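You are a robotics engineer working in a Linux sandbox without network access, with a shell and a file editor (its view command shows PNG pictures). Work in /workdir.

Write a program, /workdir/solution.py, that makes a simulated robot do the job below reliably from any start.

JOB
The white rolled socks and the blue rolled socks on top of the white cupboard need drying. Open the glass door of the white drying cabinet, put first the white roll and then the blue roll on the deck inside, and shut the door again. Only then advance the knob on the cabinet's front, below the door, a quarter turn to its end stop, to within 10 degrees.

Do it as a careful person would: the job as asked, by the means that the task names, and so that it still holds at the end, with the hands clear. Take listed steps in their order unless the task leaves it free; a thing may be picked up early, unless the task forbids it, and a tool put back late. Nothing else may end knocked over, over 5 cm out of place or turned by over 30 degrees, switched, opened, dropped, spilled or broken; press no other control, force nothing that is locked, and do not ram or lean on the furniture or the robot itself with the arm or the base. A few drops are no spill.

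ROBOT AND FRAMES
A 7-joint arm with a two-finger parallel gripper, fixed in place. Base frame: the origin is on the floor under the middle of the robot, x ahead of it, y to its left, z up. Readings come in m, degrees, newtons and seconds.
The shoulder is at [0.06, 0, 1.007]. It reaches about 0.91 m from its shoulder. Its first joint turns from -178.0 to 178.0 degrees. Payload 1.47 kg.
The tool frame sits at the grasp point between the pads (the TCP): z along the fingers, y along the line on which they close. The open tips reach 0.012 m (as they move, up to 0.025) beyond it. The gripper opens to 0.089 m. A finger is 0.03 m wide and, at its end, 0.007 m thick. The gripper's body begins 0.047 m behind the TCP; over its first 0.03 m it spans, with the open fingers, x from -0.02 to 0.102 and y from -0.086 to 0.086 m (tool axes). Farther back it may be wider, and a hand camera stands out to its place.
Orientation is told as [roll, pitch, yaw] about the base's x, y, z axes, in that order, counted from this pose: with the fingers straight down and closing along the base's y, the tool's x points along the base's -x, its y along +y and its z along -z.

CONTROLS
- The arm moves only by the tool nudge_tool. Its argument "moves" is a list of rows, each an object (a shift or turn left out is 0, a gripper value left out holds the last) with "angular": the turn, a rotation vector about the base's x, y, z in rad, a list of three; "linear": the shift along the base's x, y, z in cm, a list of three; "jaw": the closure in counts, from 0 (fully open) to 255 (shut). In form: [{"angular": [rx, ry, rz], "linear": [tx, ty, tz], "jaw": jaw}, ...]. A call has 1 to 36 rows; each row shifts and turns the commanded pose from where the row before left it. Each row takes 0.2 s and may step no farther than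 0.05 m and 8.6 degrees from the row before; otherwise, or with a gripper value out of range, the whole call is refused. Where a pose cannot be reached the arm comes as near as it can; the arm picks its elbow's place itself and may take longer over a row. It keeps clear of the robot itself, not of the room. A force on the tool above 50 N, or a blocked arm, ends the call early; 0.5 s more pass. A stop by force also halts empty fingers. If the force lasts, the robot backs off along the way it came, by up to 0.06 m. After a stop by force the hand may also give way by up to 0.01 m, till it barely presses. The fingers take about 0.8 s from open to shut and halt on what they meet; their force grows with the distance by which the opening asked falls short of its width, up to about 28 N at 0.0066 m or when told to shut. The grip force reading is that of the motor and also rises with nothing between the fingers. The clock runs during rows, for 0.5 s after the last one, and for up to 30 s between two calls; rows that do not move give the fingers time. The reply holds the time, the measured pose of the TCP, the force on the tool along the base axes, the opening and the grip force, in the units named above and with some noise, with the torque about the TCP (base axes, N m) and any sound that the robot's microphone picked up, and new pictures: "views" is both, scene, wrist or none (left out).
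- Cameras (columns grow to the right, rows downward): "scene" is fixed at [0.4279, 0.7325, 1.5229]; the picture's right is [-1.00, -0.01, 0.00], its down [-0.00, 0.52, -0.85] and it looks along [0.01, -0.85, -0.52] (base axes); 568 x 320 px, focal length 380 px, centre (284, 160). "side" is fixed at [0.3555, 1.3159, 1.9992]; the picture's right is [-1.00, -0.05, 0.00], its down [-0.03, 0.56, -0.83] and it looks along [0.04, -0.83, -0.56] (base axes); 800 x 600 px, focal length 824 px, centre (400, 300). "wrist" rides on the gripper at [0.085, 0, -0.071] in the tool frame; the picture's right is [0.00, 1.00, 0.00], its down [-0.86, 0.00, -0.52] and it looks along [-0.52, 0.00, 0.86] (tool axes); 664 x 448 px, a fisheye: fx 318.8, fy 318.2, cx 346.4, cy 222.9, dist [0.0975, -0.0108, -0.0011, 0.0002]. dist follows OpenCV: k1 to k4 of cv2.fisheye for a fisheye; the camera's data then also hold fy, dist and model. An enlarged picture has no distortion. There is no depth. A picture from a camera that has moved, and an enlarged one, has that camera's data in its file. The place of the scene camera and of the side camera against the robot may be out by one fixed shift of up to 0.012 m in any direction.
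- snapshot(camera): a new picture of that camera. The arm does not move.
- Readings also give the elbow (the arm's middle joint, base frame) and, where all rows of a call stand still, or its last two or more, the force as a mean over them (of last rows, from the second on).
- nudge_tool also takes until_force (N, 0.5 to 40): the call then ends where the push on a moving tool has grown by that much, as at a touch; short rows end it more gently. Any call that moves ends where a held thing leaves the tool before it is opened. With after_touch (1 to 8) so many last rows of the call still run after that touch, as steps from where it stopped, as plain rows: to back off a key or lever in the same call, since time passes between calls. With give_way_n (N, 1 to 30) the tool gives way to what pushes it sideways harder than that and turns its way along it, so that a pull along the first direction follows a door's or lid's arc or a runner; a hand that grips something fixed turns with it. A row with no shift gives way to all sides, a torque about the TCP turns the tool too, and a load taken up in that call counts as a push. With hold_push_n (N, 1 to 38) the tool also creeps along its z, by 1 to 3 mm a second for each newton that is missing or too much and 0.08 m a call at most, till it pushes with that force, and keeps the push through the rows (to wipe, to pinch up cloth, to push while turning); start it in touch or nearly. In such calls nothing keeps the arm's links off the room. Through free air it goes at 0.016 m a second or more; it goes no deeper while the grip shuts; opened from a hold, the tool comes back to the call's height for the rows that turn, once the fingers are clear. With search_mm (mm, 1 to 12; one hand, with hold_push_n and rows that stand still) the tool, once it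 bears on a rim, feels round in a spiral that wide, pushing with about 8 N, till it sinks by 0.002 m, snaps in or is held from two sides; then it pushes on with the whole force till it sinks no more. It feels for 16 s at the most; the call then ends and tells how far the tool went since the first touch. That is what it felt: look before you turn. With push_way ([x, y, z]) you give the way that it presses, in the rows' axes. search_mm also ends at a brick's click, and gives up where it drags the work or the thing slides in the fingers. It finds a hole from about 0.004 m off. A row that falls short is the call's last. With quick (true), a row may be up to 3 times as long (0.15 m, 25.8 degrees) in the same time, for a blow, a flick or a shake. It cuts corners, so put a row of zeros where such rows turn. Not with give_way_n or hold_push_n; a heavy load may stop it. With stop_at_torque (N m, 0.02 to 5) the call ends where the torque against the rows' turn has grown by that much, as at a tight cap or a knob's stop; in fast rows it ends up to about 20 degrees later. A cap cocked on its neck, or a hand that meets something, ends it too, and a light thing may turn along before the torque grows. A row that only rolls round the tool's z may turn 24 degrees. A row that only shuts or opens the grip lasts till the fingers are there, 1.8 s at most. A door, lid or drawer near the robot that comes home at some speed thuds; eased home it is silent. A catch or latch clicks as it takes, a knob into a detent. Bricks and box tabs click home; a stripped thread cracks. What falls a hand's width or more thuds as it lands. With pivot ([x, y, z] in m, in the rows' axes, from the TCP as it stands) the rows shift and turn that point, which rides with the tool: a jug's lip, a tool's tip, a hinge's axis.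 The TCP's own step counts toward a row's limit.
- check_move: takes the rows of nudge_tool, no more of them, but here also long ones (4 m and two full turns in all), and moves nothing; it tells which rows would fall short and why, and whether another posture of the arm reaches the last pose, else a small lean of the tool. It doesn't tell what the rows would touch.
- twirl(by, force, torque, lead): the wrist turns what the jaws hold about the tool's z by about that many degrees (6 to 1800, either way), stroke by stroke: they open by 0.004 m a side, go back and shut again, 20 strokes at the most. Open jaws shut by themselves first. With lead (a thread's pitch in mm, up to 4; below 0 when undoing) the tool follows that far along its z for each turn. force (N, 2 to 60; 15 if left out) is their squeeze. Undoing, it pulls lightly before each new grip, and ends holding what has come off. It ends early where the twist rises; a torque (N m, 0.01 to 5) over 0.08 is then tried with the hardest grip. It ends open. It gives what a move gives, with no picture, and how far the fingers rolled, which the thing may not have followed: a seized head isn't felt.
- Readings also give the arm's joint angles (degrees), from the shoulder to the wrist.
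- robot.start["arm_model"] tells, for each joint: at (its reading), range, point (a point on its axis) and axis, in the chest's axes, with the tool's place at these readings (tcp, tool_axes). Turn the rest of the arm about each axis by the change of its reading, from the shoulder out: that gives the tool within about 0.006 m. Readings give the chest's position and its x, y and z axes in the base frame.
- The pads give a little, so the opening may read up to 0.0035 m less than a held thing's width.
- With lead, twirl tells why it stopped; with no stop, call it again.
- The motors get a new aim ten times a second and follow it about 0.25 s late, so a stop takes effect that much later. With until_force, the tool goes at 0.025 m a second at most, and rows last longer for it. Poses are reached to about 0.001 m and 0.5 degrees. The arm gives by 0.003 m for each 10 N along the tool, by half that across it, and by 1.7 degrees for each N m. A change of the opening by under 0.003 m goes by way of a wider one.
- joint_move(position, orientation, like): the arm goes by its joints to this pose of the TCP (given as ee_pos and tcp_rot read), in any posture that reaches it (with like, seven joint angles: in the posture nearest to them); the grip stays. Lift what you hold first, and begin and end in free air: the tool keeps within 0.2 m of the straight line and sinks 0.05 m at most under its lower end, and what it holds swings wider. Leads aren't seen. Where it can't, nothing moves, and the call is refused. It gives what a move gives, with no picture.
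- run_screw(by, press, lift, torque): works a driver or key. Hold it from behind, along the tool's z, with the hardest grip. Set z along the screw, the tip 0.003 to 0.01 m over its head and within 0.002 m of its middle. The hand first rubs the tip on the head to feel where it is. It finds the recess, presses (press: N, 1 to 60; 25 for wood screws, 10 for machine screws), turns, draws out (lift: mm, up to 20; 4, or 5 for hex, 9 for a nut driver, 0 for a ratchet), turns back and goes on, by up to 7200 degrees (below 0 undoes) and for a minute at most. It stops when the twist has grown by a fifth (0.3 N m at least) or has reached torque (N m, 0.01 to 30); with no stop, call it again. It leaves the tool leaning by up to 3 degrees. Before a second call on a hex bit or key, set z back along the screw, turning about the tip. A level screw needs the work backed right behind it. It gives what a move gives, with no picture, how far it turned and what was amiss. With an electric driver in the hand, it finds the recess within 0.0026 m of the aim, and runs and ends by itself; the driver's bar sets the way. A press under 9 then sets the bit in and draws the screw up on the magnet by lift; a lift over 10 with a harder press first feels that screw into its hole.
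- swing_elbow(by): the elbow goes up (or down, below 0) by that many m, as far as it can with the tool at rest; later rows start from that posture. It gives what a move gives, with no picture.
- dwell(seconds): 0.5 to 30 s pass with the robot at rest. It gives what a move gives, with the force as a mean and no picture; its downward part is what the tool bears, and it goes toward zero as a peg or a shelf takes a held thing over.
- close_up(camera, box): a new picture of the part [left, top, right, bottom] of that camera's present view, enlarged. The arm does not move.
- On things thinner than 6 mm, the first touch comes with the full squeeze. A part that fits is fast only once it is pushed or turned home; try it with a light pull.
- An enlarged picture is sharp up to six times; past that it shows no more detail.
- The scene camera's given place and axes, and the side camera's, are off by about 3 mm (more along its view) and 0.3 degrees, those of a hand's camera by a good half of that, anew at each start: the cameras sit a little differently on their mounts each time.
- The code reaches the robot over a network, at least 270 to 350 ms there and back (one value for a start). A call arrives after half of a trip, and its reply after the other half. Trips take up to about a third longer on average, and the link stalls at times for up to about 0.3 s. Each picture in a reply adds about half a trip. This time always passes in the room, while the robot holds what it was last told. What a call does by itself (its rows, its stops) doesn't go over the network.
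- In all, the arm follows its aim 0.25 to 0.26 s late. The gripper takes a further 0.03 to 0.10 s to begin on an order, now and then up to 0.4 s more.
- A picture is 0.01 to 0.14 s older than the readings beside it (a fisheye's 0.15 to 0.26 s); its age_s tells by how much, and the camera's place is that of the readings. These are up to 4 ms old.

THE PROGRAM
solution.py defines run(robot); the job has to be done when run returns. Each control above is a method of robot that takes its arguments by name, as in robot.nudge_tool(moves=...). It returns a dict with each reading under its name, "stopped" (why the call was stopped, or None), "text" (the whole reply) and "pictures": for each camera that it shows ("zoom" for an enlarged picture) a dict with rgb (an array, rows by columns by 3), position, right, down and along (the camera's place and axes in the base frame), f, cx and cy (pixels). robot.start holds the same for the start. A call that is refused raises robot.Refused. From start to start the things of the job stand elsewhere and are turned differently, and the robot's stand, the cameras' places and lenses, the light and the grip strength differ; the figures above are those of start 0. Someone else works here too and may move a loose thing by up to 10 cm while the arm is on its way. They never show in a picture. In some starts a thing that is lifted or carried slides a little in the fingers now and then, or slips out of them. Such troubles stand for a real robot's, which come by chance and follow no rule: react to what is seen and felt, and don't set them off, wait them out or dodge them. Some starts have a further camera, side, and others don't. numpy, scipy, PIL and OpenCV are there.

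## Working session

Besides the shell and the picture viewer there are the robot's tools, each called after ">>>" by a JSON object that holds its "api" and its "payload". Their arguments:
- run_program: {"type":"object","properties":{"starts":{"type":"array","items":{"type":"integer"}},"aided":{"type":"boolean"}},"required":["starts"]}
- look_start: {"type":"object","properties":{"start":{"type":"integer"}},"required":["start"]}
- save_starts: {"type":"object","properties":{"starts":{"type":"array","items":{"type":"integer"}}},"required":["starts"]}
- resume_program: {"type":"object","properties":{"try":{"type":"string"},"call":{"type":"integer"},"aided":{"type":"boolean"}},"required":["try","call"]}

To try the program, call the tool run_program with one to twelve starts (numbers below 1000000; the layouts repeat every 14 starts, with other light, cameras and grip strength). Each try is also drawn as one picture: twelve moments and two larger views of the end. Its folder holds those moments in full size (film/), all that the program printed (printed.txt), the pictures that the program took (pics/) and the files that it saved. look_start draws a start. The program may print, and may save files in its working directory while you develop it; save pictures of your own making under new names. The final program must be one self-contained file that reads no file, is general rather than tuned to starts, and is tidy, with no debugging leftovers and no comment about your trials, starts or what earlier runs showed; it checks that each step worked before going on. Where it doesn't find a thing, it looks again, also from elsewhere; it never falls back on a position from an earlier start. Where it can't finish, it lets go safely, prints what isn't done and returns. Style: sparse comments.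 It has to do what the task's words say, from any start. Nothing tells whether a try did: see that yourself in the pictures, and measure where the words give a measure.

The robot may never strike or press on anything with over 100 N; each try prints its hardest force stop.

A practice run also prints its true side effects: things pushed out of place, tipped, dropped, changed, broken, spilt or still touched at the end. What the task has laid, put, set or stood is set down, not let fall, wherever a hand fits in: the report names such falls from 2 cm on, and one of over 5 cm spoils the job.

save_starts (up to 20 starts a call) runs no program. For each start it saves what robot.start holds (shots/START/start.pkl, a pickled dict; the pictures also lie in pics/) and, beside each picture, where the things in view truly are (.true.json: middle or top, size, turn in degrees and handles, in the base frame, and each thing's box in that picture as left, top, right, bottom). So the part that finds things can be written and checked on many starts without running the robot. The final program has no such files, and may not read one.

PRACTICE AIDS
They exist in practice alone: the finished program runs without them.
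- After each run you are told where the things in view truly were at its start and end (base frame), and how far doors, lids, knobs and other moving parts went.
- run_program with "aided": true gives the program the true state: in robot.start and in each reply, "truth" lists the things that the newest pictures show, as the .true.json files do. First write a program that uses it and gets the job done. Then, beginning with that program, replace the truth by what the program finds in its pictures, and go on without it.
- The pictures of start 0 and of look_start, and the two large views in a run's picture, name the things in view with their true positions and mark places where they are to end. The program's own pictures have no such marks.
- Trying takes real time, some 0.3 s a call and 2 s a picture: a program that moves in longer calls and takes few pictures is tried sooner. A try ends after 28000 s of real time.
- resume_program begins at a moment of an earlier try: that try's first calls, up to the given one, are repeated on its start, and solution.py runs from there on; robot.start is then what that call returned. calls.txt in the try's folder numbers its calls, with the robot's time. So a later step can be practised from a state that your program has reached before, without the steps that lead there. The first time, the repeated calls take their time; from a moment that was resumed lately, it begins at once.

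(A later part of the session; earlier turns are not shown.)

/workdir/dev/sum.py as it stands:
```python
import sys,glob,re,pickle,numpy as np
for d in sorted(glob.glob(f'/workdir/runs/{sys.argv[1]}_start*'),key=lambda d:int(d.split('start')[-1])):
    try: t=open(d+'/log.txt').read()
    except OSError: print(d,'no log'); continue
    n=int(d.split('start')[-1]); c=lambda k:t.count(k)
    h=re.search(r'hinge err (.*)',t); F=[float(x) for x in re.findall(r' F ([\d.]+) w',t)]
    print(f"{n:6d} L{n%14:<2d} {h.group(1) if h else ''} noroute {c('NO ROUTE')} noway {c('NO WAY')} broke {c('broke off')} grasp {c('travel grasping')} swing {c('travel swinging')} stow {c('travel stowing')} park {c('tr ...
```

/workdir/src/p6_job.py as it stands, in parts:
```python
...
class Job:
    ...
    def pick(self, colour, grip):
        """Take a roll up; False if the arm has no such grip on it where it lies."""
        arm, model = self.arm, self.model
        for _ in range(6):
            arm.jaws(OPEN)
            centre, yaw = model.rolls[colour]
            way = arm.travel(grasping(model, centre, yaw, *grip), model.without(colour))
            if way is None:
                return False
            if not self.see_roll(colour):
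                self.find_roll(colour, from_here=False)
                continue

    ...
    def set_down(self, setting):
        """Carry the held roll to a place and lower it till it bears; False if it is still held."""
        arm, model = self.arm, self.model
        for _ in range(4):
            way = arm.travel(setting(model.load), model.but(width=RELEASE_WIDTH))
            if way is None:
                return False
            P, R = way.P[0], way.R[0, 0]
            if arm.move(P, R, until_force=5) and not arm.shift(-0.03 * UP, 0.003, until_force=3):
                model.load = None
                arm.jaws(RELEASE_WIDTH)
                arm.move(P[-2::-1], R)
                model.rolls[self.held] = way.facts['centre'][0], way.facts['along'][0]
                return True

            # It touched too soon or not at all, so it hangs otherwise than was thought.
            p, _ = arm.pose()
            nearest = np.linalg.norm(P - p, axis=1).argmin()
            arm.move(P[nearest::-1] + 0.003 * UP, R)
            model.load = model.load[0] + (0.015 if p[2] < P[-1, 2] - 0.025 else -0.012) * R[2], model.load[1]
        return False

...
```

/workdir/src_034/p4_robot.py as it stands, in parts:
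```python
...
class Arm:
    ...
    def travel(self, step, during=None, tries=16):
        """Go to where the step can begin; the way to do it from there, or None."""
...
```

>>> {"api": "run_program", "payload": {"starts": [406,408,409,410,411,412,413,414,415,416,418,419], "aided": true}}

```text
start 406: the program ran to its end; ended at 414 s after 145 calls; force stops 0; side effects: none; picture: runs/039_start406/film.png
truly, at the start (base frame, m): shoe dryer door middle [0.601, -0.382, 0.985], turned to 0.0 degrees (shut 0.0, open 110.0); rolled socks middle [0.603, 0.128, 0.83], turned 43.0 degrees; shoe dryer top [0.778, -0.37, 0.864], turned -90.0 degrees; rolled socks middle [0.657, -0.002, 0.83], turned -45.0 degrees; shoe dryer knob middle [0.586, -0.443, 0.829], turned to 0.0 degrees (shut 0.0, open 90.0)
truly, at the end (base frame, m): shoe dryer door middle [0.601, -0.382, 0.985], turned to 0.0 degrees (shut 0.0, open 110.0); rolled socks middle [0.694, -0.435, 0.894], turned 1.0 degrees; rolled socks middle [0.683, -0.338, 0.894], turned -9.0 degrees; shoe dryer knob middle [0.586, -0.443, 0.829], turned to 90.0 degrees (shut 0.0, open 90.0)
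truly, parts that move: shoe dryer door turns from 0 (shut) to 110 (open) degrees: 0 at the start, 0 to 105.6 on the way, 0 at the end; shoe dryer knob turns from 0 (shut) to 90 (open) degrees: 0 at the start, 0 to 90 on the way, 90 at the end; top right shoe care cupboard drawer slides from 0 (shut) to 348 (open) mm: 0 at the start, 0 to 0 on the way, 0 at the end; top left shoe care cupboard drawer slides from 0 (shut) to 348 (open) mm: 0 at the start, 0 to 0 on the way, 0 at the end; shoe dryer fan turns from 0 (shut) to 360 (open) degrees: 0 at the start, 0 to 0 on the way, 0 at the end; dampness needle turns from 0 (shut) to 64 (open) degrees: -0 at the start, -0 to -0 on the way, -0 at the end; shoe care cupboard door turns from 0 (shut) to 108 (open) degrees: 0 at the start, 0 to 0 on the way, 0 at the end
Both rolls are on the deck, the door is shut and the knob is at its end stop.

start 408: the program ran to its end; ended at 529 s after 188 calls; force stops 0; side effects: none; picture: runs/039_start408/film.png
truly, at the start (base frame, m): shoe dryer door middle [0.695, 0.154, 0.985], turned to 0.0 degrees (shut 0.0, open 110.0); rolled socks middle [0.484, 0.391, 0.83], turned -24.0 degrees; rolled socks middle [0.518, 0.542, 0.83], turned 130.0 degrees; shoe dryer knob middle [0.728, 0.101, 0.829], turned to 0.0 degrees (shut 0.0, open 90.0)
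truly, at the end (base frame, m): shoe dryer door middle [0.695, 0.154, 0.985], turned to 0.0 degrees (shut 0.0, open 110.0); rolled socks middle [0.803, 0.171, 0.894], turned 34.0 degrees; rolled socks middle [0.74, 0.234, 0.898], turned -139.0 degrees; shoe dryer knob middle [0.728, 0.101, 0.829], turned to 90.0 degrees (shut 0.0, open 90.0)
truly, parts that move: shoe dryer door turns from 0 (shut) to 110 (open) degrees: 0 at the start, 0 to 107.1 on the way, 0 at the end; shoe dryer knob turns from 0 (shut) to 90 (open) degrees: 0 at the start, 0 to 90 on the way, 90 at the end; top right shoe care cupboard drawer slides from 0 (shut) to 348 (open) mm: 0 at the start, 0 to 0 on the way, 0 at the end; shoe dryer fan turns from 0 (shut) to 360 (open) degrees: -0 at the start, -0 to -0 on the way, -0 at the end; shoe care cupboard door turns from 0 (shut) to 108 (open) degrees: 0 at the start, 0 to 0 on the way, 0 at the end; top left shoe care cupboard drawer slides from 0 (shut) to 348 (open) mm: 0 at the start, 0 to 0 on the way, 0 at the end; dampness needle turns from 0 (shut) to 64 (open) degrees: -0 at the start, -0 to -0 on the way, -0 at the end
Both rolls are on the deck, the door is shut and the knob is at its end stop.

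start 409: the program ran to its end; ended at 412 s after 145 calls; force stops 0; side effects: none; picture: runs/039_start409/film.png
truly, at the start (base frame, m): shoe dryer door middle [0.651, -0.382, 0.985], turned to 0.0 degrees (shut 0.0, open 110.0); rolled socks middle [0.657, 0.101, 0.83], turned 77.0 degrees; rolled socks middle [0.654, -0.068, 0.83], turned 82.0 degrees; shoe dryer knob middle [0.636, -0.443, 0.829], turned to 0.0 degrees (shut 0.0, open 90.0)
truly, at the end (base frame, m): shoe dryer door middle [0.651, -0.382, 0.985], turned to 0.0 degrees (shut 0.0, open 110.0); rolled socks middle [0.73, -0.431, 0.895], turned 162.0 degrees; shoe dryer top [0.828, -0.37, 0.864], turned -90.0 degrees; rolled socks middle [0.729, -0.308, 0.895], turned 179.0 degrees; shoe dryer knob middle [0.636, -0.443, 0.829], turned to 90.0 degrees (shut 0.0, open 90.0)
truly, parts that move: shoe dryer door turns from 0 (shut) to 110 (open) degrees: 0 at the start, 0 to 105.6 on the way, 0 at the end; shoe dryer knob turns from 0 (shut) to 90 (open) degrees: 0 at the start, 0 to 90 on the way, 90 at the end; top right shoe care cupboard drawer slides from 0 (shut) to 348 (open) mm: 0 at the start, 0 to 0 on the way, 0 at the end; top left shoe care cupboard drawer slides from 0 (shut) to 348 (open) mm: 0 at the start, 0 to 0 on the way, 0 at the end; shoe care cupboard door turns from 0 (shut) to 108 (open) degrees: 0 at the start, 0 to 0 on the way, 0 at the end; shoe dryer fan turns from 0 (shut) to 360 (open) degrees: -0 at the start, -0 to -0 on the way, -0 at the end; dampness needle turns from 0 (shut) to 64 (open) degrees: -0 at the start, -0 to -0 on the way, -0 at the end
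Both rolls are on the deck, the door is shut and the knob is at its end stop.

start 410: the program ran to its end; ended at 394 s after 139 calls; force stops 0; side effects: none; picture: runs/039_start410/film.png
truly, at the start (base frame, m): shoe dryer door middle [0.582, 0.501, 0.985], turned to 0.0 degrees (shut 0.0, open 110.0); rolled socks middle [0.3, 0.501, 0.83], turned -22.0 degrees; rolled socks middle [0.324, 0.655, 0.83], turned -127.0 degrees; shoe dryer knob middle [0.643, 0.486, 0.829], turned to 0.0 degrees (shut 0.0, open 90.0); brown polish lid middle [-0.071, 0.515, 0.819], turned 0.0 degrees; brown shoe polish tin middle [-0.071, 0.515, 0.81], turned 0.0 degrees
truly, at the end (base frame, m): shoe dryer door middle [0.582, 0.501, 0.985], turned to 0.0 degrees (shut 0.0, open 110.0); rolled socks middle [0.64, 0.584, 0.894], turned 89.0 degrees; shoe dryer top [0.57, 0.678, 0.864], turned 0.0 degrees; rolled socks middle [0.542, 0.594, 0.894], turned -97.0 degrees; shoe dryer knob middle [0.643, 0.486, 0.829], turned to 90.0 degrees (shut 0.0, open 90.0)
truly, parts that move: shoe dryer door turns from 0 (shut) to 110 (open) degrees: 0 at the start, 0 to 106.5 on the way, 0 at the end; shoe dryer knob turns from 0 (shut) to 90 (open) degrees: 0 at the start, 0 to 90 on the way, 90 at the end; top right shoe care cupboard drawer slides from 0 (shut) to 348 (open) mm: 0 at the start, 0 to 0 on the way, 0 at the end; top left shoe care cupboard drawer slides from 0 (shut) to 348 (open) mm: 0 at the start, 0 to 0 on the way, 0 at the end; shoe care cupboard door turns from 0 (shut) to 108 (open) degrees: 0 at the start, 0 to 0 on the way, 0 at the end; shoe dryer fan turns from 0 (shut) to 360 (open) degrees: -0 at the start, -0 to -0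 on the way, -0 at the end; dampness needle turns from 0 (shut) to 64 (open) degrees: -0 at the start, -0 to -0 on the way, -0 at the end
Both rolls are on the deck, the door is shut and the knob is at its end stop.

start 411: the program ran to its end; ended at 420 s after 144 calls; force stops 0; side effects: none; picture: runs/039_start411/film.png
truly, at the start (base frame, m): shoe dryer door middle [0.601, -0.382, 0.985], turned to 0.0 degrees (shut 0.0, open 110.0); rolled socks middle [0.697, -0.133, 0.83], turned -1.0 degrees; shoe dryer top [0.778, -0.37, 0.864], turned -90.0 degrees; rolled socks middle [0.613, 0.036, 0.83], turned -98.0 degrees; shoe dryer knob middle [0.586, -0.443, 0.829], turned to 0.0 degrees (shut 0.0, open 90.0)
truly, at the end (base frame, m): shoe dryer door middle [0.601, -0.382, 0.985], turned to 0.0 degrees (shut 0.0, open 110.0); rolled socks middle [0.7, -0.439, 0.895], turned -8.0 degrees; rolled socks middle [0.682, -0.34, 0.894], turned 2.0 degrees; shoe dryer knob middle [0.586, -0.443, 0.829], turned to 90.0 degrees (shut 0.0, open 90.0)
truly, parts that move: shoe dryer door turns from 0 (shut) to 110 (open) degrees: 0 at the start, 0 to 106.3 on the way, 0 at the end; shoe dryer knob turns from 0 (shut) to 90 (open) degrees: 0 at the start, 0 to 90 on the way, 90 at the end; top right shoe care cupboard drawer slides from 0 (shut) to 348 (open) mm: 0 at the start, 0 to 0 on the way, 0 at the end; shoe dryer fan turns from 0 (shut) to 360 (open) degrees: -0 at the start, -0 to -0 on the way, -0 at the end; shoe care cupboard door turns from 0 (shut) to 108 (open) degrees: 0 at the start, 0 to 0 on the way, 0 at the end; dampness needle turns from 0 (shut) to 64 (open) degrees: -0 at the start, -0 to -0 on the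 way, -0 at the end; top left shoe care cupboard drawer slides from 0 (shut) to 348 (open) mm: 0 at the start, 0 to 0 on the way, 0 at the end
Both rolls are on the deck, the door is shut and the knob is at its end stop.

start 412: the program ran to its end; ended at 625 s after 223 calls; force stops 0; side effects: none; picture: runs/039_start412/film.png
truly, at the start (base frame, m): shoe dryer door middle [0.836, 0.225, 0.985], turned to 0.0 degrees (shut 0.0, open 110.0); rolled socks middle [0.775, 0.544, 0.83], turned 95.0 degrees; rolled socks middle [0.501, 0.551, 0.83], turned -41.0 degrees; shoe dryer knob middle [0.869, 0.172, 0.829], turned to 0.0 degrees (shut 0.0, open 90.0)
truly, at the end (base frame, m): shoe dryer door middle [0.836, 0.226, 0.985], turned to 0.0 degrees (shut 0.0, open 110.0); rolled socks middle [0.93, 0.238, 0.896], turned 35.0 degrees; shoe dryer top [0.953, 0.36, 0.864], turned -45.0 degrees; rolled socks middle [0.864, 0.348, 0.895], turned 44.0 degrees; shoe dryer knob middle [0.869, 0.172, 0.829], turned to 90.0 degrees (shut 0.0, open 90.0)
truly, parts that move: shoe dryer door turns from 0 (shut) to 110 (open) degrees: 0 at the start, 0 to 106.8 on the way, 0 at the end; shoe dryer knob turns from 0 (shut) to 90 (open) degrees: 0 at the start, 0 to 90 on the way, 90 at the end; shoe dryer fan turns from 0 (shut) to 360 (open) degrees: -0 at the start, -0 to -0 on the way, 0 at the end; top right shoe care cupboard drawer slides from 0 (shut) to 348 (open) mm: 0 at the start, 0 to 0 on the way, 0 at the end; top left shoe care cupboard drawer slides from 0 (shut) to 348 (open) mm: 0 at the start, 0 to 0 on the way, 0 at the end; shoe care cupboard door turns from 0 (shut) to 108 (open) degrees: 0 at the start, 0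 to 0 on the way, 0 at the end; dampness needle turns from 0 (shut) to 64 (open) degrees: -0 at the start, -0 to -0 on the way, -0 at the end
Both rolls are on the deck, the door is shut and the knob is at its end stop.

start 413: the program ran to its end; ended at 442 s after 158 calls; force stops 0; side effects: none; picture: runs/039_start413/film.png
truly, at the start (base frame, m): shoe dryer door middle [0.532, 0.451, 0.985], turned to 0.0 degrees (shut 0.0, open 110.0); rolled socks middle [0.122, 0.611, 0.83], turned 87.0 degrees; shoe dryer top [0.52, 0.628, 0.864], turned 0.0 degrees; rolled socks middle [0.019, 0.555, 0.83], turned -10.0 degrees; shoe dryer knob middle [0.593, 0.436, 0.829], turned to 0.0 degrees (shut 0.0, open 90.0)
truly, at the end (base frame, m): shoe dryer door middle [0.532, 0.451, 0.985], turned to 0.0 degrees (shut 0.0, open 110.0); rolled socks middle [0.587, 0.54, 0.894], turned 89.0 degrees; shoe dryer top [0.52, 0.628, 0.864], turned 0.0 degrees; rolled socks middle [0.473, 0.569, 0.894], turned -83.0 degrees; shoe dryer knob middle [0.593, 0.436, 0.829], turned to 90.0 degrees (shut 0.0, open 90.0)
truly, parts that move: shoe dryer door turns from 0 (shut) to 110 (open) degrees: 0 at the start, 0 to 106.2 on the way, 0 at the end; shoe dryer knob turns from 0 (shut) to 90 (open) degrees: 0 at the start, 0 to 90 on the way, 90 at the end; top right shoe care cupboard drawer slides from 0 (shut) to 348 (open) mm: 0 at the start, 0 to 0 on the way, 0 at the end; top left shoe care cupboard drawer slides from 0 (shut) to 348 (open) mm: 0 at the start, 0 to 0 on the way, 0 at the end; shoe dryer fan turns from 0 (shut) to 360 (open) degrees: 0 at the start, 0 to 0 on the way, 0 at the end; dampness needle turns from 0 (shut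) to 64 (open) degrees: -0 at the start, -0 to -0 on the way, -0 at the end
Both rolls are on the deck, the door is shut and the knob is at its end stop.

start 414: the program ran to its end; ended at 386 s after 137 calls; force stops 0; side effects: none; picture: runs/039_start414/film.png
truly, at the start (base frame, m): shoe dryer door middle [0.651, -0.432, 0.985], turned to 0.0 degrees (shut 0.0, open 110.0); rolled socks middle [0.799, -0.141, 0.83], turned 161.0 degrees; shoe dryer top [0.828, -0.42, 0.864], turned -90.0 degrees; rolled socks middle [0.679, -0.012, 0.83], turned -161.0 degrees; shoe dryer knob middle [0.636, -0.493, 0.829], turned to 0.0 degrees (shut 0.0, open 90.0)
truly, at the end (base frame, m): shoe dryer door middle [0.65, -0.432, 0.985], turned to 0.0 degrees (shut 0.0, open 110.0); rolled socks middle [0.74, -0.498, 0.895], turned 170.0 degrees; shoe dryer top [0.828, -0.42, 0.864], turned -90.0 degrees; rolled socks middle [0.755, -0.382, 0.894], turned -166.0 degrees; shoe dryer knob middle [0.636, -0.493, 0.829], turned to 90.0 degrees (shut 0.0, open 90.0)
truly, parts that move: shoe dryer door turns from 0 (shut) to 110 (open) degrees: 0 at the start, 0 to 106.3 on the way, 0 at the end; shoe dryer knob turns from 0 (shut) to 90 (open) degrees: 0 at the start, 0 to 90 on the way, 90 at the end; top right shoe care cupboard drawer slides from 0 (shut) to 348 (open) mm: 0 at the start, 0 to 0 on the way, 0 at the end; shoe dryer fan turns from 0 (shut) to 360 (open) degrees: 0 at the start, 0 to 0 on the way, 0 at the end; shoe care cupboard door turns from 0 (shut) to 108 (open) degrees: 0 at the start, 0 to 0 on the way, 0 at the end; top left shoe care cupboard drawer slides from 0 (shut) to 348 (open) mm: 0 at the start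, 0 to 0 on the way, 0 at the end; dampness needle turns from 0 (shut) to 64 (open) degrees: -0 at the start, -0 to -0 on the way, -0 at the end
Both rolls are on the deck, the door is shut and the knob is at its end stop.

start 415: the program ran to its end; ended at 483 s after 176 calls; force stops 0; side effects: none; picture: runs/039_start415/film.png
truly, at the start (base frame, m): shoe dryer door middle [0.836, 0.225, 0.985], turned to 0.0 degrees (shut 0.0, open 110.0); rolled socks middle [0.59, 0.547, 0.83], turned -82.0 degrees; shoe dryer top [0.953, 0.36, 0.864], turned -45.0 degrees; rolled socks middle [0.732, 0.623, 0.83], turned -138.0 degrees; shoe dryer knob middle [0.869, 0.172, 0.829], turned to 0.0 degrees (shut 0.0, open 90.0)
truly, at the end (base frame, m): shoe dryer door middle [0.836, 0.225, 0.985], turned to 0.0 degrees (shut 0.0, open 110.0); rolled socks middle [0.929, 0.258, 0.894], turned -148.0 degrees; rolled socks middle [0.856, 0.327, 0.894], turned -139.0 degrees; shoe dryer knob middle [0.869, 0.172, 0.829], turned to 90.0 degrees (shut 0.0, open 90.0)
truly, parts that move: shoe dryer door turns from 0 (shut) to 110 (open) degrees: 0 at the start, 0 to 106.8 on the way, 0 at the end; shoe dryer knob turns from 0 (shut) to 90 (open) degrees: 0 at the start, 0 to 90 on the way, 90 at the end; top left shoe care cupboard drawer slides from 0 (shut) to 348 (open) mm: 0 at the start, 0 to 0 on the way, 0 at the end; shoe care cupboard door turns from 0 (shut) to 108 (open) degrees: 0 at the start, 0 to 0 on the way, 0 at the end; top right shoe care cupboard drawer slides from 0 (shut) to 348 (open) mm: 0 at the start, 0 to 0 on the way, 0 at the end; shoe dryer fan turns from 0 (shut) to 360 (open) degrees: -0 at the start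, -0 to -0 on the way, -0 at the end; dampness needle turns from 0 (shut) to 64 (open) degrees: -0 at the start, -0 to -0 on the way, -0 at the end
Both rolls are on the deck, the door is shut and the knob is at its end stop.

start 416: the program ran to its end; ended at 429 s after 160 calls; force stops 0; side effects: none; picture: runs/039_start416/film.png
truly, at the start (base frame, m): shoe dryer door middle [0.836, 0.225, 0.985], turned to 0.0 degrees (shut 0.0, open 110.0); rolled socks middle [0.498, 0.567, 0.83], turned -75.0 degrees; shoe dryer top [0.953, 0.36, 0.864], turned -45.0 degrees; rolled socks middle [0.716, 0.635, 0.83], turned 79.0 degrees; shoe dryer knob middle [0.869, 0.172, 0.829], turned to 0.0 degrees (shut 0.0, open 90.0)
truly, at the end (base frame, m): shoe dryer door middle [0.836, 0.225, 0.985], turned to 0.0 degrees (shut 0.0, open 110.0); rolled socks middle [0.932, 0.247, 0.894], turned -124.0 degrees; shoe dryer top [0.953, 0.36, 0.864], turned -45.0 degrees; rolled socks middle [0.874, 0.315, 0.894], turned 48.0 degrees; shoe dryer knob middle [0.869, 0.172, 0.829], turned to 90.0 degrees (shut 0.0, open 90.0)
truly, parts that move: shoe dryer door turns from 0 (shut) to 110 (open) degrees: 0 at the start, 0 to 105.2 on the way, 0 at the end; shoe dryer knob turns from 0 (shut) to 90 (open) degrees: 0 at the start, 0 to 90 on the way, 90 at the end; shoe dryer fan turns from 0 (shut) to 360 (open) degrees: -0 at the start, -0 to -0 on the way, 0 at the end; top right shoe care cupboard drawer slides from 0 (shut) to 348 (open) mm: 0 at the start, 0 to 0 on the way, 0 at the end; top left shoe care cupboard drawer slides from 0 (shut) to 348 (open) mm: 0 at the start, 0 to 0 on the way, 0 at the end; shoe care cupboard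 door turns from 0 (shut) to 108 (open) degrees: 0 at the start, 0 to 0 on the way, 0 at the end; dampness needle turns from 0 (shut) to 64 (open) degrees: -0 at the start, -0 to -0 on the way, -0 at the end
Both rolls are on the deck, the door is shut and the knob is at its end stop.

start 418: the program ran to its end; ended at 482 s after 168 calls; force stops 0; side effects: none; picture: runs/039_start418/film.png
truly, at the start (base frame, m): shoe dryer door middle [0.695, -0.128, 0.985], turned to 0.0 degrees (shut 0.0, open 110.0); rolled socks middle [0.439, 0.234, 0.83], turned 10.0 degrees; shoe dryer top [0.812, 0.006, 0.864], turned -45.0 degrees; rolled socks middle [0.629, 0.146, 0.83], turned 50.0 degrees; shoe dryer knob middle [0.728, -0.182, 0.829], turned to 0.0 degrees (shut 0.0, open 90.0)
truly, at the end (base frame, m): shoe dryer door middle [0.695, -0.128, 0.985], turned to 0.0 degrees (shut 0.0, open 110.0); rolled socks middle [0.798, -0.095, 0.894], turned 49.0 degrees; rolled socks middle [0.728, -0.046, 0.894], turned 36.0 degrees; shoe dryer knob middle [0.728, -0.182, 0.829], turned to 90.0 degrees (shut 0.0, open 90.0); shoe drying cabinet middle [0.815, 0.008, 0.951], turned -45.0 degrees
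truly, parts that move: shoe dryer door turns from 0 (shut) to 110 (open) degrees: 0 at the start, 0 to 106.4 on the way, 0 at the end; shoe dryer knob turns from 0 (shut) to 90 (open) degrees: 0 at the start, 0 to 90 on the way, 90 at the end; top right shoe care cupboard drawer slides from 0 (shut) to 348 (open) mm: 0 at the start, 0 to 0 on the way, 0 at the end; dampness needle turns from 0 (shut) to 64 (open) degrees: -0 at the start, -0 to -0 on the way, -0 at the end; shoe care cupboard door turns from 0 (shut) to 108 (open) degrees: 0 at the start, 0 to 0 on the way, 0 at the end; shoe dryer fan turns from 0 (shut) to 360 (open) degrees: -0 at the start, -0 to -0 on the way, 0 at the end; top left shoe care cupboard drawer slides from 0 (shut) to 348 (open) mm: 0 at the start, 0 to 0 on the way, 0 at the end
Both rolls are on the deck, the door is shut and the knob is at its end stop.

start 419: the program ran to its end; ended at 494 s after 179 calls; force stops 0; side effects: none; picture: runs/039_start419/film.png
truly, at the start (base frame, m): shoe dryer door middle [0.836, 0.225, 0.985], turned to 0.0 degrees (shut 0.0, open 110.0); rolled socks middle [0.565, 0.637, 0.83], turned 122.0 degrees; rolled socks middle [0.746, 0.613, 0.83], turned -119.0 degrees; shoe dryer knob middle [0.869, 0.172, 0.829], turned to 0.0 degrees (shut 0.0, open 90.0)
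truly, at the end (base frame, m): shoe dryer door middle [0.836, 0.225, 0.985], turned to 0.0 degrees (shut 0.0, open 110.0); rolled socks middle [0.932, 0.257, 0.894], turned 22.0 degrees; shoe dryer top [0.953, 0.36, 0.864], turned -45.0 degrees; rolled socks middle [0.844, 0.344, 0.894], turned -118.0 degrees; shoe dryer knob middle [0.869, 0.172, 0.829], turned to 90.0 degrees (shut 0.0, open 90.0)
truly, parts that move: shoe dryer door turns from 0 (shut) to 110 (open) degrees: 0 at the start, 0 to 106.1 on the way, 0 at the end; shoe dryer knob turns from 0 (shut) to 90 (open) degrees: 0 at the start, 0 to 90 on the way, 90 at the end; top left shoe care cupboard drawer slides from 0 (shut) to 348 (open) mm: 0 at the start, 0 to 0 on the way, 0 at the end; top right shoe care cupboard drawer slides from 0 (shut) to 348 (open) mm: 0 at the start, 0 to 0 on the way, 0 at the end; shoe care cupboard door turns from 0 (shut) to 108 (open) degrees: 0 at the start, 0 to 0 on the way, 0 at the end; shoe dryer fan turns from 0 (shut) to 360 (open) degrees: 0 at the start, 0 to 0 on the way, 0 at the end; dampness needle turns from 0 (shut) to 64 (open) degrees: -0 at the start, -0 to -0 on the way, -0 at the end
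Both rolls are on the deck, the door is shut and the knob is at its end stop.
```

```bash
cd /workdir; python dev/sum.py 039; for s in 408 412; do echo == $s; grep -vE "jaws 0.0|NO WAY|door_angle|cabinet_|guide|fit_roll" runs/039_start$s/log.txt | sed 's/ | knob.*//; s/door [0-9.]* | //' | cut -c1-190 | awk '/stow blue/{p=1} p' | head -60; done
```

```text
   406 L0  [0.001 0.003 0.   ] yaw 0.10 noroute 0 noway 0 broke 0 grasp 2 swing 4 stow 2 park 0 knob 1 looks 2 slip 0 unseen 0 Fmax 3.4 real 463 robot 413.6
   408 L2  [-0.005  0.003  0.   ] yaw 44.77 noroute 0 noway 4 broke 0 grasp 3 swing 4 stow 4 park 3 knob 1 looks 2 slip 0 unseen 0 Fmax 19.7 real 570 robot 528.6
   409 L3  [-0.001 -0.001  0.   ] yaw -0.08 noroute 0 noway 0 broke 0 grasp 2 swing 4 stow 2 park 0 knob 1 looks 2 slip 0 unseen 0 Fmax 3.4 real 447 robot 412.2
   410 L4  [-0. -0.  0.] yaw 89.83 noroute 0 noway 0 broke 0 grasp 2 swing 4 stow 2 park 0 knob 1 looks 2 slip 0 unseen 0 Fmax 4.6 real 432 robot 393.8
   411 L5  [-0.003  0.001  0.   ] yaw -0.06 noroute 0 noway 0 broke 0 grasp 2 swing 4 stow 2 park 0 knob 1 looks 2 slip 0 unseen 0 Fmax 2.6 real 449 robot 419.6
   412 L6  [-0.001 -0.002  0.   ] yaw 45.01 noroute 0 noway 10 broke 0 grasp 8 swing 4 stow 2 park 2 knob 1 looks 3 slip 1 unseen 1 Fmax 1.3 real 647 robot 625.1
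   413 L7  [-0.001  0.003  0.   ] yaw 89.71 noroute 3 noway 0 broke 0 grasp 3 swing 4 stow 2 park 0 knob 1 looks 3 slip 1 unseen 1 Fmax 6.7 real 500 robot 441.6
   414 L8  [-0.001 -0.     0.   ] yaw -0.03 noroute 0 noway 0 broke 1 grasp 2 swing 4 stow 2 park 0 knob 1 looks 2 slip 0 unseen 0 Fmax 3.1 real 429 robot 386.2
   415 L9  [-0.004  0.004  0.   ] yaw 45.01 noroute 0 noway 2 broke 0 grasp 4 swing 4 stow 2 park 1 knob 1 looks 3 slip 1 unseen 1 Fmax 13.9 real 533 robot 482.3
   416 L10 [ 0.001 -0.     0.   ] yaw 45.01 noroute 1 noway 3 broke 0 grasp 4 swing 4 stow 2 park 1 knob 1 looks 2 slip 0 unseen 0 Fmax 2.9 real 486 robot 429.3
   418 L12 [-0.002  0.002  0.   ] yaw 45.04 noroute 1 noway 2 broke 0 grasp 3 swing 4 stow 2 park 1 knob 1 looks 2 slip 0 unseen 0 Fmax 1.7 real 508 robot 482.1
   419 L13 [-0.001  0.003  0.   ] yaw 45.03 noroute 0 noway 4 broke 2 grasp 4 swing 4 stow 2 park 2 knob 1 looks 2 slip 0 unseen 0 Fmax 3.6 real 540 robot 494.0
== 408
stow blue @ 65
  pick blue ((18 40) 24 0.021 0.320) @ 65
    -> travel grasping m = way q [ 92  62 -40  62 -30  69 124]
    # 73 truth roll [ 0.09  -0.244  0.894] -11 | roll [0.149 0.22  0.83 ] 85
    -> see_roll blue = True [0.152 0.218 0.83 ] 84
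    # 76 truth roll [ 0.09  -0.244  0.894] -11 | roll [0.149 0.22  0.83 ] 85
    -> between_fingers blue = True 
    -> jaws 0 = 0.059 
    . carried raw [-0.003  0.002  0.013][0.541 0.283 0.792]
  # 79 truth roll [ 0.09  -0.244  0.894] -11 | roll [0.154 0.215 0.886] 86 TOOL [-0.002  0.001  0.016] axis [-0.534 -0.254 -0.806]
  -> pick = True load ([-0.     0.003  0.017] [0.549 0.23  0.803])
  set_down Job @ 79
    # 85 truth roll [ 0.09  -0.244  0.894] -11 | roll [-0.023 -0.115  0.892] -12 TOOL [-0.028  0.     0.035] axis [-0.485 -0.095 -0.869]
    -> travel stowing m = way q [  5  20  -6 132 -53 -42  23]
    # 86 t 247.5 F 1.6 w 0.0319 stopped in row 2: the force on the tool changed by as much as was asked; the commanded pose now lies on the row's line, as far along as the tool got []
    -> travel stowing m = None 
  -> set_down = False 
  park @ 88
    set_down Job @ 88
      # 93 truth roll [ 0.09  -0.244  0.894] -11 | roll [0.065 0.258 0.883] -4 TOOL [-0.022 -0.001  0.04 ] axis [-0.586 -0.084 -0.806]
      -> travel parking m = way q [ 94  22 -36 133  16 -22   0]
      # 94 t 274.7 F 1.3 w 0.0314 stopped in row 5: the force on the tool changed by as much as was asked; the commanded pose now lies on the row's line, as far along as the tool got []
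      # 98 truth roll [ 0.09  -0.244  0.894] -11 | roll [0.057 0.266 0.895] -2 TOOL [-0.024 -0.001  0.039] axis [-0.494 -0.067 -0.867]
      -> travel parking m = way q [ 99  23 -39 137  17 -32   1]
      # 99 t 288.4 F 0.8 w 0.0314 stopped in row 6: the force on the tool changed by as much as was asked; the commanded pose now lies on the row's line, as far along as the tool got []
      # 104 truth roll [ 0.09  -0.244  0.894] -11 | roll [0.07  0.278 0.906] 6 TOOL [-0.025 -0.002  0.038] axis [-0.579 -0.086 -0.811]
      -> travel parking m = way q [ 72  16 -20 132 -14 -22  14]
      # 106 t 308.5 F 0.6 w 0.0314 stopped in row 4: the force on the tool changed by as much as was asked; the commanded pose now lies on the row's line, as far along as the tool got []
    -> set_down = True 
  find_roll blue @ 109
    # 110 truth roll [ 0.09  -0.244  0.894] -11 | roll [0.087 0.28  0.834] 7
    -> see_roll blue = True [0.089 0.283 0.83 ] 7
  pick blue ((18 40) 24 0.021 0.320) @ 111
    -> travel grasping m = way q [ 78  26 -15 142  16 -51   1]
    # 115 truth roll [ 0.09  -0.244  0.894] -11 | roll [0.087 0.28  0.834] 7
    -> see_roll blue = True [0.096 0.283 0.83 ] 8
    # 118 truth roll [ 0.09  -0.244  0.894] -11 | roll [0.087 0.28  0.834] 7
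    -> between_fingers blue = True 
    -> jaws 0 = 0.039 
    . carried raw [-0.001 -0.001  0.016][ 0.421 -0.069  0.904]
  # 121 truth roll [ 0.09  -0.244  0.894] -11 | roll [0.091 0.282 0.894] 4 TOOL [0.001 0.    0.009] axis [-0.422  0.002 -0.907]
  -> pick = True load ([ 0.001 -0.001  0.021] [ 0.421 -0.055  0.905])
  set_down Job @ 121
    # 126 truth roll [ 0.09  -0.244  0.894] -11 | roll [-0.041 -0.151  0.941] 0 TOOL [-0.     0.     0.008] axis [-0.317  0.001 -0.948]
    -> travel stowing m = way q [  0  33 -10 120 -64 -62  29]
    # 128 t 369.9 F 0.2 w 0.036 stopped in row 5: the force on the tool changed by as much as was asked; the commanded pose now lies on the row's line, as far along as the tool got []
  -> set_down = True 
  find_roll blue @ 131
    # 132 truth roll [ 0.09  -0.244  0.894] -11 | roll [ 0.09  -0.155  0.898] -4
    -> see_roll blue = True [ 0.103 -0.156  0.893] 1
shut_door @ 133
  # 134 truth roll [ 0.09  -0.244  0.894] -11 | roll [ 0.09  -0.155  0.898] -4
  -> see_roll white = True [ 0.092 -0.25   0.893] -10
  stow white @ 135
  swing_door 0 @ 135
    -> travel swinging = way q [ 52 -33   6 130 -17  94 -62]
    # 141 truth roll [ 0.09  -0.244  0.894] -11 | roll [ 0.09  -0.155  0.898] -4
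    -> see_door = True 
    # 143 t 405.5 F 19.7 w 0.01 None []
    -> jaws 0 = 0.010 
== 412
stow blue @ 148
  pick blue ((18 40) 24 0.021 0.320) @ 148
    -> travel grasping m = way q [ 79  61  -6  53 -57  86 118]
    # 155 truth roll [ 0.08  -0.242  0.896] -10 | roll [-0.002  0.283  0.83 ] -86
    -> see_roll blue = True [-0.004  0.283  0.83 ] -85
    # 158 truth roll [ 0.08  -0.242  0.896] -10 | roll [-0.002  0.283  0.83 ] -86
    -> between_fingers blue = True 
    -> jaws 0 = 0.052 
    . carried raw [-0.001  0.002  0.014][0.437 0.267 0.859]
  # 161 truth roll [ 0.08  -0.242  0.896] -10 | roll [-0.     0.271  0.887] -85 TOOL [0.003 0.003 0.022] axis [0.438 0.266 0.859]
  -> pick = True load ([0.001 0.003 0.018] [0.443 0.216 0.87 ])
  set_down Job @ 161
    # 166 truth roll [ 0.08  -0.242  0.896] -10 | roll [-0.023 -0.116  0.938] -5 TOOL [0.004 0.002 0.025] axis [0.334 0.135 0.933]
    -> travel stowing m = way q [-37  63  63 105 -27 -14 -42]
    # 168 t 486.0 F 0.7 w 0.0443 stopped in row 6: the force on the tool changed by as much as was asked; the commanded pose now lies on the row's line, as far along as the tool got []
  -> set_down = True 
  find_roll blue @ 171
    # 172 truth roll [ 0.08  -0.242  0.896] -10 | roll [ 0.112 -0.118  0.895] -1
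    -> see_roll blue = True [ 0.112 -0.12   0.893] -1
shut_door @ 173
  # 174 truth roll [ 0.08  -0.242  0.896] -10 | roll [ 0.112 -0.118  0.895] -1
  -> see_roll white = True [ 0.089 -0.246  0.893] -10
  stow white @ 175
  swing_door 0 @ 175
    -> travel swinging = way q [  4   2  58 109 -38  95 -55]
    # 180 truth roll [ 0.08  -0.242  0.896] -10 | roll [ 0.112 -0.118  0.895] -1
    -> see_door = True 
    -> jaws 0 = 0.010 
    # 189 truth roll [ 0.08  -0.242  0.896] -10 | roll [ 0.112 -0.118  0.895] -1
    -> see_door = True 
    -> travel swinging = way q [  1   2  38 146  75 -53 -35]
    # 194 truth roll [ 0.08  -0.242  0.896] -10 | roll [ 0.112 -0.118  0.895] -1
    -> see_door = True 
    -> jaws 0 = 0.009 
    # 201 t 567.8 F 1.0 w 0.0094 stopped in row 17: the force on the tool changed by as much as was asked; the commanded pose now lies on the row's line, as far along as the tool got []
    # 204 truth roll [ 0.08  -0.242  0.896] -10 | roll [ 0.112 -0.118  0.895] -1
    -> see_door = True 
turn_knob @ 204
  -> travel turning m = way q [-27  71  38  92 -39 -37 -66]
  # 209 t 590.9 F 1.1 w 0.04 stopped in row 13: the force on the tool changed by as much as was asked; the commanded pose now lies on the row's line, as far along as the tool got []
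  -> jaws 0 = 0.028 
  # 219 truth roll [ 0.08  -0.242  0.896] -10 | roll [ 0.112 -0.118  0.895] -1
  -> see_knob = 1.577 
withdraw @ 220
  -> travel resting = way q [-67 -20  38  90  15  89  -8]
real 647 robot 625.1
```

```bash
cd /workdir; f(){ grep -vE "jaws 0.0|NO WAY|door_angle|cabinet_|guide|fit_roll|see_door|swinging|stopped in row" runs/039_start$1/log.txt | sed 's/ | knob.*//; s/door [0-9.]* | //; s/ q \[.*//; s/  */ /g' | cut -c1-170; }; echo == 412; f 412 | awk '/stow blue/{exit} /make_ready/{p=1} p' | head -90; for s in 413 415; do echo == $s; f $s | grep -B7 -A12 -m1 Slipped; done
```

```text
== 412
 make_ready white @ 10
 -> can_take white ((18 40) 24 0.021 0.320) 1.850 = False 
 bring_nearer white @ 10
 pick white ((18 85) 45 0.014 0.450) @ 10
 -> travel grasping m = None 
 -> pick = False 
 stroke white raking @ 11
 -> jaws 0 = 0.000 
 -> travel raking m = way
 -> stroke = True 
 find_roll white @ 19
 # 20 truth roll [0.146 0.112 0.83 ] 37 | roll [-0.002 0.283 0.83 ] -86
 -> see_roll white = True [0.149 0.109 0.83 ] 38
 -> bring_nearer = True 
 -> can_take white ((18 40) 24 0.021 0.320) 1.850 = False 
 bring_nearer white @ 21
 pick white ((18 85) 45 0.014 0.450) @ 21
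 -> travel grasping m = way
 # 26 truth roll [0.146 0.112 0.83 ] 37 | roll [-0.002 0.283 0.83 ] -86
 -> see_roll white = True [0.149 0.109 0.83 ] 37
 # 29 truth roll [0.146 0.112 0.83 ] 37 | roll [-0.002 0.283 0.83 ] -86
 -> between_fingers white = True 
 -> jaws 0 = 0.044 
 . carried raw [-0.014 0. 0.007][ 0.729 -0.263 0.632]
 # 32 truth roll [0.119 0.114 0.884] 26 TOOL [-0.013 0.001 0.008] axis [ 0.736 -0.081 0.672] | roll [-0.002 0.283 0.83 ] -86
 -> pick = True load ([-0.011 -0.001 0.01 ] [ 0.738 -0.213 0.64 ])
 park @ 32
 set_down Job @ 32
 # 35 truth roll [0.06 0.153 0.924] -4 TOOL [-0.013 0.001 0.009] axis [ 0.81 -0.074 0.582] | roll [-0.002 0.283 0.83 ] -86
 -> travel parking m = way
 -> set_down = True 
 find_roll white @ 40
 # 41 truth roll [0.083 0.153 0.83 ] -8 | roll [-0.002 0.283 0.83 ] -86
 -> see_roll white = True [0.083 0.149 0.83 ] -8
 -> bring_nearer = True 
 -> can_take white ((18 40) 24 0.021 0.320) 1.850 = True 
 make_ready blue @ 42
 -> can_take blue ((18 40) 24 0.021 0.320) 1.850 = True 
swing_door 1.850 @ 42
 # 49 truth roll [0.083 0.153 0.83 ] -8 | roll [-0.002 0.283 0.83 ] -86
 -> jaws 0 = 0.010 
 # 59 truth roll [0.083 0.153 0.83 ] -8 | roll [-0.002 0.283 0.83 ] -86
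 # 64 truth roll [0.083 0.153 0.83 ] -8 | roll [-0.002 0.283 0.83 ] -86
 -> jaws 0 = 0.010 
 # 73 truth roll [0.083 0.153 0.83 ] -8 | roll [-0.002 0.283 0.83 ] -86
stow white @ 73
 pick white ((18 40) 24 0.021 0.320) @ 73
 -> travel grasping m = way
 # 79 truth roll [0.023 0.105 0.83 ] -8 | roll [-0.002 0.283 0.83 ] -86
 -> see_roll white = True [0.023 0.102 0.83 ] -8
 -> travel grasping m = way
 # 88 truth roll [0.023 0.105 0.83 ] -8 | roll [-0.002 0.283 0.83 ] -86
 -> see_roll white = True [0.022 0.102 0.83 ] -9
 # 91 truth roll [0.023 0.105 0.83 ] -8 | roll [-0.002 0.283 0.83 ] -86
 -> between_fingers white = True 
 -> jaws 0 = 0.047 
 . carried raw [ 0.003 -0.002 0.013][ 0.613 -0.261 0.745]
 # 94 truth roll [0.031 0.097 0.886] -17 TOOL [ 0.01 -0.002 0.02 ] axis [ 0.634 -0.125 0.763] | roll [-0.002 0.283 0.83 ] -86
 -> pick = True load ([ 0.006 -0.002 0.017] [ 0.621 -0.212 0.755])
 set_down Job @ 94
 !! travel Slipped()
 !! set_down Slipped()
 find_roll white @ 96
 # 97 truth roll [0.042 0.198 0.834] -23 | roll [-0.002 0.283 0.83 ] -86
 -> see_roll white = False 
 -> travel looking = way
 # 103 truth roll [0.042 0.198 0.834] -23 | roll [-0.002 0.283 0.83 ] -86
 -> see_roll white = True [0.045 0.198 0.83 ] -24
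 pick white ((18 40) 24 0.021 0.320) @ 104
 -> travel grasping m = None 
 -> pick = False 
 bring_nearer white @ 105
 pick white ((18 85) 45 0.014 0.450) @ 105
 -> travel grasping m = way
 # 109 truth roll [0.042 0.198 0.834] -23 | roll [-0.002 0.283 0.83 ] -86
 -> see_roll white = True [0.044 0.196 0.83 ] -23
 # 112 truth roll [0.042 0.198 0.834] -23 | roll [-0.002 0.283 0.83 ] -86
 -> between_fingers white = True 
 -> jaws 0 = 0.037 
 . carried raw [-0.006 0.001 0.015][ 0.889 -0.074 0.452]
 # 115 truth roll [0.044 0.196 0.885] -26 TOOL [-0.004 0. 0.011] axis [ 0.895 -0.025 0.445] | roll [-0.002 0.283 0.83 ] -86
 -> pick = True load ([-0.002 0. 0.017] [ 0.89 -0.059 0.452])
 park @ 115
 set_down Job @ 115
 # 118 truth roll [0.052 0.162 0.966] -6 TOOL [-0.004 0.001 0.01 ] axis [ 0.923 -0.008 0.385] | roll [-0.002 0.283 0.83 ] -86
 -> travel parking m = way
 -> set_down = True 
 find_roll white @ 123
 # 124 truth roll [0.078 0.152 0.834] -7 | roll [-0.002 0.283 0.83 ] -86
 -> see_roll white = True [0.079 0.15 0.83 ] -6
== 413
 # 47 truth roll [0.164 0.232 0.83 ] -3 | roll [0.108 0.335 0.83 ] 80
 -> between_fingers white = True 
 -> jaws 0 = 0.048 
 . carried raw [-0. 0.003 0.02 ][0.421 0.206 0.883]
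 # 50 truth roll [0.174 0.229 0.887] 0 TOOL [0.004 0.002 0.031] axis [0.414 0.149 0.898] | roll [0.108 0.335 0.83 ] 80
 -> pick = True load ([0.002 0.003 0.024] [0.424 0.166 0.89 ])
 set_down Job @ 50
 !! travel Slipped()
 !! set_down Slipped()
 find_roll white @ 53
 # 54 truth roll [0.143 0.229 0.83 ] 23 | roll [0.108 0.335 0.83 ] 80
 -> see_roll white = False 
 -> travel looking = way
 # 59 truth roll [0.143 0.229 0.83 ] 23 | roll [0.108 0.335 0.83 ] 80
 -> see_roll white = True [0.145 0.222 0.83 ] 23
 pick white ((18 40) 24 0.021 0.320) @ 60
 -> travel grasping m = way
 # 64 truth roll [0.143 0.229 0.83 ] 23 | roll [0.108 0.335 0.83 ] 80
 -> see_roll white = True [0.144 0.222 0.83 ] 23
 # 67 truth roll [0.143 0.229 0.83 ] 23 | roll [0.108 0.335 0.83 ] 80
== 415
 # 93 truth roll [ 0.091 -0.221 0.894] -13 | roll [0.21 0.177 0.83 ] -3
 -> between_fingers blue = True 
 -> jaws 0 = 0.042 
 . carried raw [ 0.007 -0.002 0.035][ 0.396 -0.06 0.916]
 # 96 truth roll [ 0.091 -0.221 0.894] -13 | roll [0.177 0.177 0.888] -5 TOOL [0.008 0. 0.039] axis [-0.39 0.021 -0.921]
 -> pick = True load ([ 0.009 -0.002 0.039] [ 0.396 -0.048 0.917])
 set_down Job @ 96
 !! travel Slipped()
 !! set_down Slipped()
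 find_roll blue @ 98
 # 99 truth roll [ 0.091 -0.221 0.894] -13 | roll [0.173 0.088 0.83 ] -14
 -> see_roll blue = False 
 -> travel looking = way
 # 103 truth roll [ 0.091 -0.221 0.894] -13 | roll [0.173 0.088 0.83 ] -14
 -> see_roll blue = True [0.179 0.09 0.83 ] -15
 pick blue ((18 40) 24 0.021 0.320) @ 104
 -> travel grasping m = way
 # 108 truth roll [ 0.091 -0.221 0.894] -13 | roll [0.173 0.088 0.83 ] -14
 -> see_roll blue = True [0.177 0.09 0.83 ] -15
 # 111 truth roll [ 0.091 -0.221 0.894] -13 | roll [0.173 0.088 0.83 ] -14
```

```bash
cd /workdir; python - <<'E'
p='src/p6_job.py'; s=open(p).read()
s=s.replace("""        for _ in range(4):
            way = arm.travel(setting(model.load)""","""        for _ in range(6):
            way = arm.travel(setting(model.load)""")
open(p,'w').write(s)
E
cd dev; (OMP_NUM_THREADS=1 OPENBLAS_NUM_THREADS=1 timeout 2400 python fake.py "range(14,134)" > /tmp/fake1.txt 2>&1 &) ; sleep 570; cut -c1-260 /tmp/fake1.txt
```

```text
26 [-0.352  0.392] -45 [0.099 0.242] -60 [0.1   0.107] 1 t 366 cpu 44 least 0.001 [ 0.093 -0.133  0.91 ] n 2 len 4.00 noroute 4 noway 0 
28 [-0.402  0.442] -45 [0.006 0.07 ] -31 [0.141 0.152] 57 t 379 cpu 44 least 0.002 [ 0.071 -0.088  0.925] n 3 len 4.09 noroute 4 noway 7 
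35 [-0.602  0.392] -45 [0.029 0.344] -26 [0.105 0.225] -72 t 271 cpu 26 least 0.001 [ 0.064 -0.188  0.91 ] n 2 len 3.33 noroute 0 noway 6 Stopped: there is no free way to the knob. Not done: turn the knob.
40 [-0.352  0.308] 45 [0.011 0.259] 76 [0.086 0.155] 18 t 346 cpu 39 least 0.003 [ 0.023 -0.112  0.926] n 2 len 3.11 noroute 4 noway 0 
50 [-0.552  0.442] -45 [0.175 0.125] 26 [0.012 0.219] -18 t 39 cpu 8 least 0.059 [-0.079  0.24   1.114] n 0 len 0.00 noroute 0 noway 6 Stopped: there is no free way to the handle. Not done: open the door; put the white roll on the deck; put the blue roll on th
```

```bash
sleep 575; cut -c1-260 /tmp/fake1.txt
```

```text
26 [-0.352  0.392] -45 [0.099 0.242] -60 [0.1   0.107] 1 t 366 cpu 44 least 0.001 [ 0.093 -0.133  0.91 ] n 2 len 4.00 noroute 4 noway 0 
28 [-0.402  0.442] -45 [0.006 0.07 ] -31 [0.141 0.152] 57 t 379 cpu 44 least 0.002 [ 0.071 -0.088  0.925] n 3 len 4.09 noroute 4 noway 7 
35 [-0.602  0.392] -45 [0.029 0.344] -26 [0.105 0.225] -72 t 271 cpu 26 least 0.001 [ 0.064 -0.188  0.91 ] n 2 len 3.33 noroute 0 noway 6 Stopped: there is no free way to the knob. Not done: turn the knob.
40 [-0.352  0.308] 45 [0.011 0.259] 76 [0.086 0.155] 18 t 346 cpu 39 least 0.003 [ 0.023 -0.112  0.926] n 2 len 3.11 noroute 4 noway 0 
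50 [-0.552  0.442] -45 [0.175 0.125] 26 [0.012 0.219] -18 t 39 cpu 8 least 0.059 [-0.079  0.24   1.114] n 0 len 0.00 noroute 0 noway 6 Stopped: there is no free way to the handle. Not done: open the door; put the white roll on the deck; put the blue roll on th
55 [-0.534  0.4  ] 0 [0.041 0.2  ] 46 [0.127 0.334] -78 t 394 cpu 52 least 0.005 [ 0.037 -0.099  0.924] n 3 len 3.89 noroute 7 noway 2 
60 [-0.352  0.442] -45 [0.099 0.341] 88 [0.071 0.149] 32 t 613 cpu 64 least 0.003 [ 0.064 -0.185  0.909] n 16 len 5.08 noroute 0 noway 45 Stopped: the blue roll does not get onto the deck. Not done: put the blue roll on the deck; shut the door; turn the knob.
62 [-0.502  0.392] -45 [0.052 0.26 ] 77 [0.079 0.111] 38 t 392 cpu 41 least 0.006 [ 0.063 -0.113  0.907] n 3 len 4.66 noroute 4 noway 2 
81 [-0.602  0.158] 45 [0.091 0.192] -72 [0.059 0.34 ] -60 t 357 cpu 40 least 0.004 [ 0.073 -0.242  0.91 ] n 3 len 2.92 noroute 4 noway 2 
```

```bash
for i in $(seq 57); do grep -q "^ok" /tmp/fake1.txt && break; sleep 10; done; cut -c1-260 /tmp/fake1.txt
```

```text
26 [-0.352  0.392] -45 [0.099 0.242] -60 [0.1   0.107] 1 t 366 cpu 44 least 0.001 [ 0.093 -0.133  0.91 ] n 2 len 4.00 noroute 4 noway 0 
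28 [-0.402  0.442] -45 [0.006 0.07 ] -31 [0.141 0.152] 57 t 379 cpu 44 least 0.002 [ 0.071 -0.088  0.925] n 3 len 4.09 noroute 4 noway 7 
35 [-0.602  0.392] -45 [0.029 0.344] -26 [0.105 0.225] -72 t 271 cpu 26 least 0.001 [ 0.064 -0.188  0.91 ] n 2 len 3.33 noroute 0 noway 6 Stopped: there is no free way to the knob. Not done: turn the knob.
40 [-0.352  0.308] 45 [0.011 0.259] 76 [0.086 0.155] 18 t 346 cpu 39 least 0.003 [ 0.023 -0.112  0.926] n 2 len 3.11 noroute 4 noway 0 
50 [-0.552  0.442] -45 [0.175 0.125] 26 [0.012 0.219] -18 t 39 cpu 8 least 0.059 [-0.079  0.24   1.114] n 0 len 0.00 noroute 0 noway 6 Stopped: there is no free way to the handle. Not done: open the door; put the white roll on the deck; put the blue roll on th
55 [-0.534  0.4  ] 0 [0.041 0.2  ] 46 [0.127 0.334] -78 t 394 cpu 52 least 0.005 [ 0.037 -0.099  0.924] n 3 len 3.89 noroute 7 noway 2 
60 [-0.352  0.442] -45 [0.099 0.341] 88 [0.071 0.149] 32 t 613 cpu 64 least 0.003 [ 0.064 -0.185  0.909] n 16 len 5.08 noroute 0 noway 45 Stopped: the blue roll does not get onto the deck. Not done: put the blue roll on the deck; shut the door; turn the knob.
62 [-0.502  0.392] -45 [0.052 0.26 ] 77 [0.079 0.111] 38 t 392 cpu 41 least 0.006 [ 0.063 -0.113  0.907] n 3 len 4.66 noroute 4 noway 2 
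81 [-0.602  0.158] 45 [0.091 0.192] -72 [0.059 0.34 ] -60 t 357 cpu 40 least 0.004 [ 0.073 -0.242  0.91 ] n 3 len 2.92 noroute 4 noway 2 
98 [-0.552  0.358] 45 [0.052 0.081] -27 [0.168 0.252] 12 t 351 cpu 49 least 0.009 [0.059 0.08  1.128] n 2 len 3.14 noroute 6 noway 0 
105 [-0.644  0.34 ] 90 [0.091 0.172] -53 [0.107 0.309] 64 t 483 cpu 54 least 0.005 [ 0.055 -0.181  0.927] n 11 len 3.92 noroute 0 noway 30 Stopped: the blue roll does not get onto the deck. Not done: put the blue roll on the deck; shut the door; turn the knob.
120 [-0.702  0.208] 45 [0.104 0.157] -55 [0.048 0.319] 19 t 466 cpu 51 least 0.004 [ 0.026 -0.187  0.924] n 11 len 4.04 noroute 0 noway 30 Stopped: the blue roll does not get onto the deck. Not done: put the blue roll on the deck; shut the door; turn the knob.
126 [-0.702  0.208] 45 [0.207 0.075] 86 [0.027 0.085] 57 t 162 cpu 13 least 0.013 [-0.297 -0.109  1.   ] n 1 len 0.39 noroute 0 noway 39 Stopped: the white roll is out of reach. Not done: put the white roll on the deck; put the blue roll on the deck; shut the 
```

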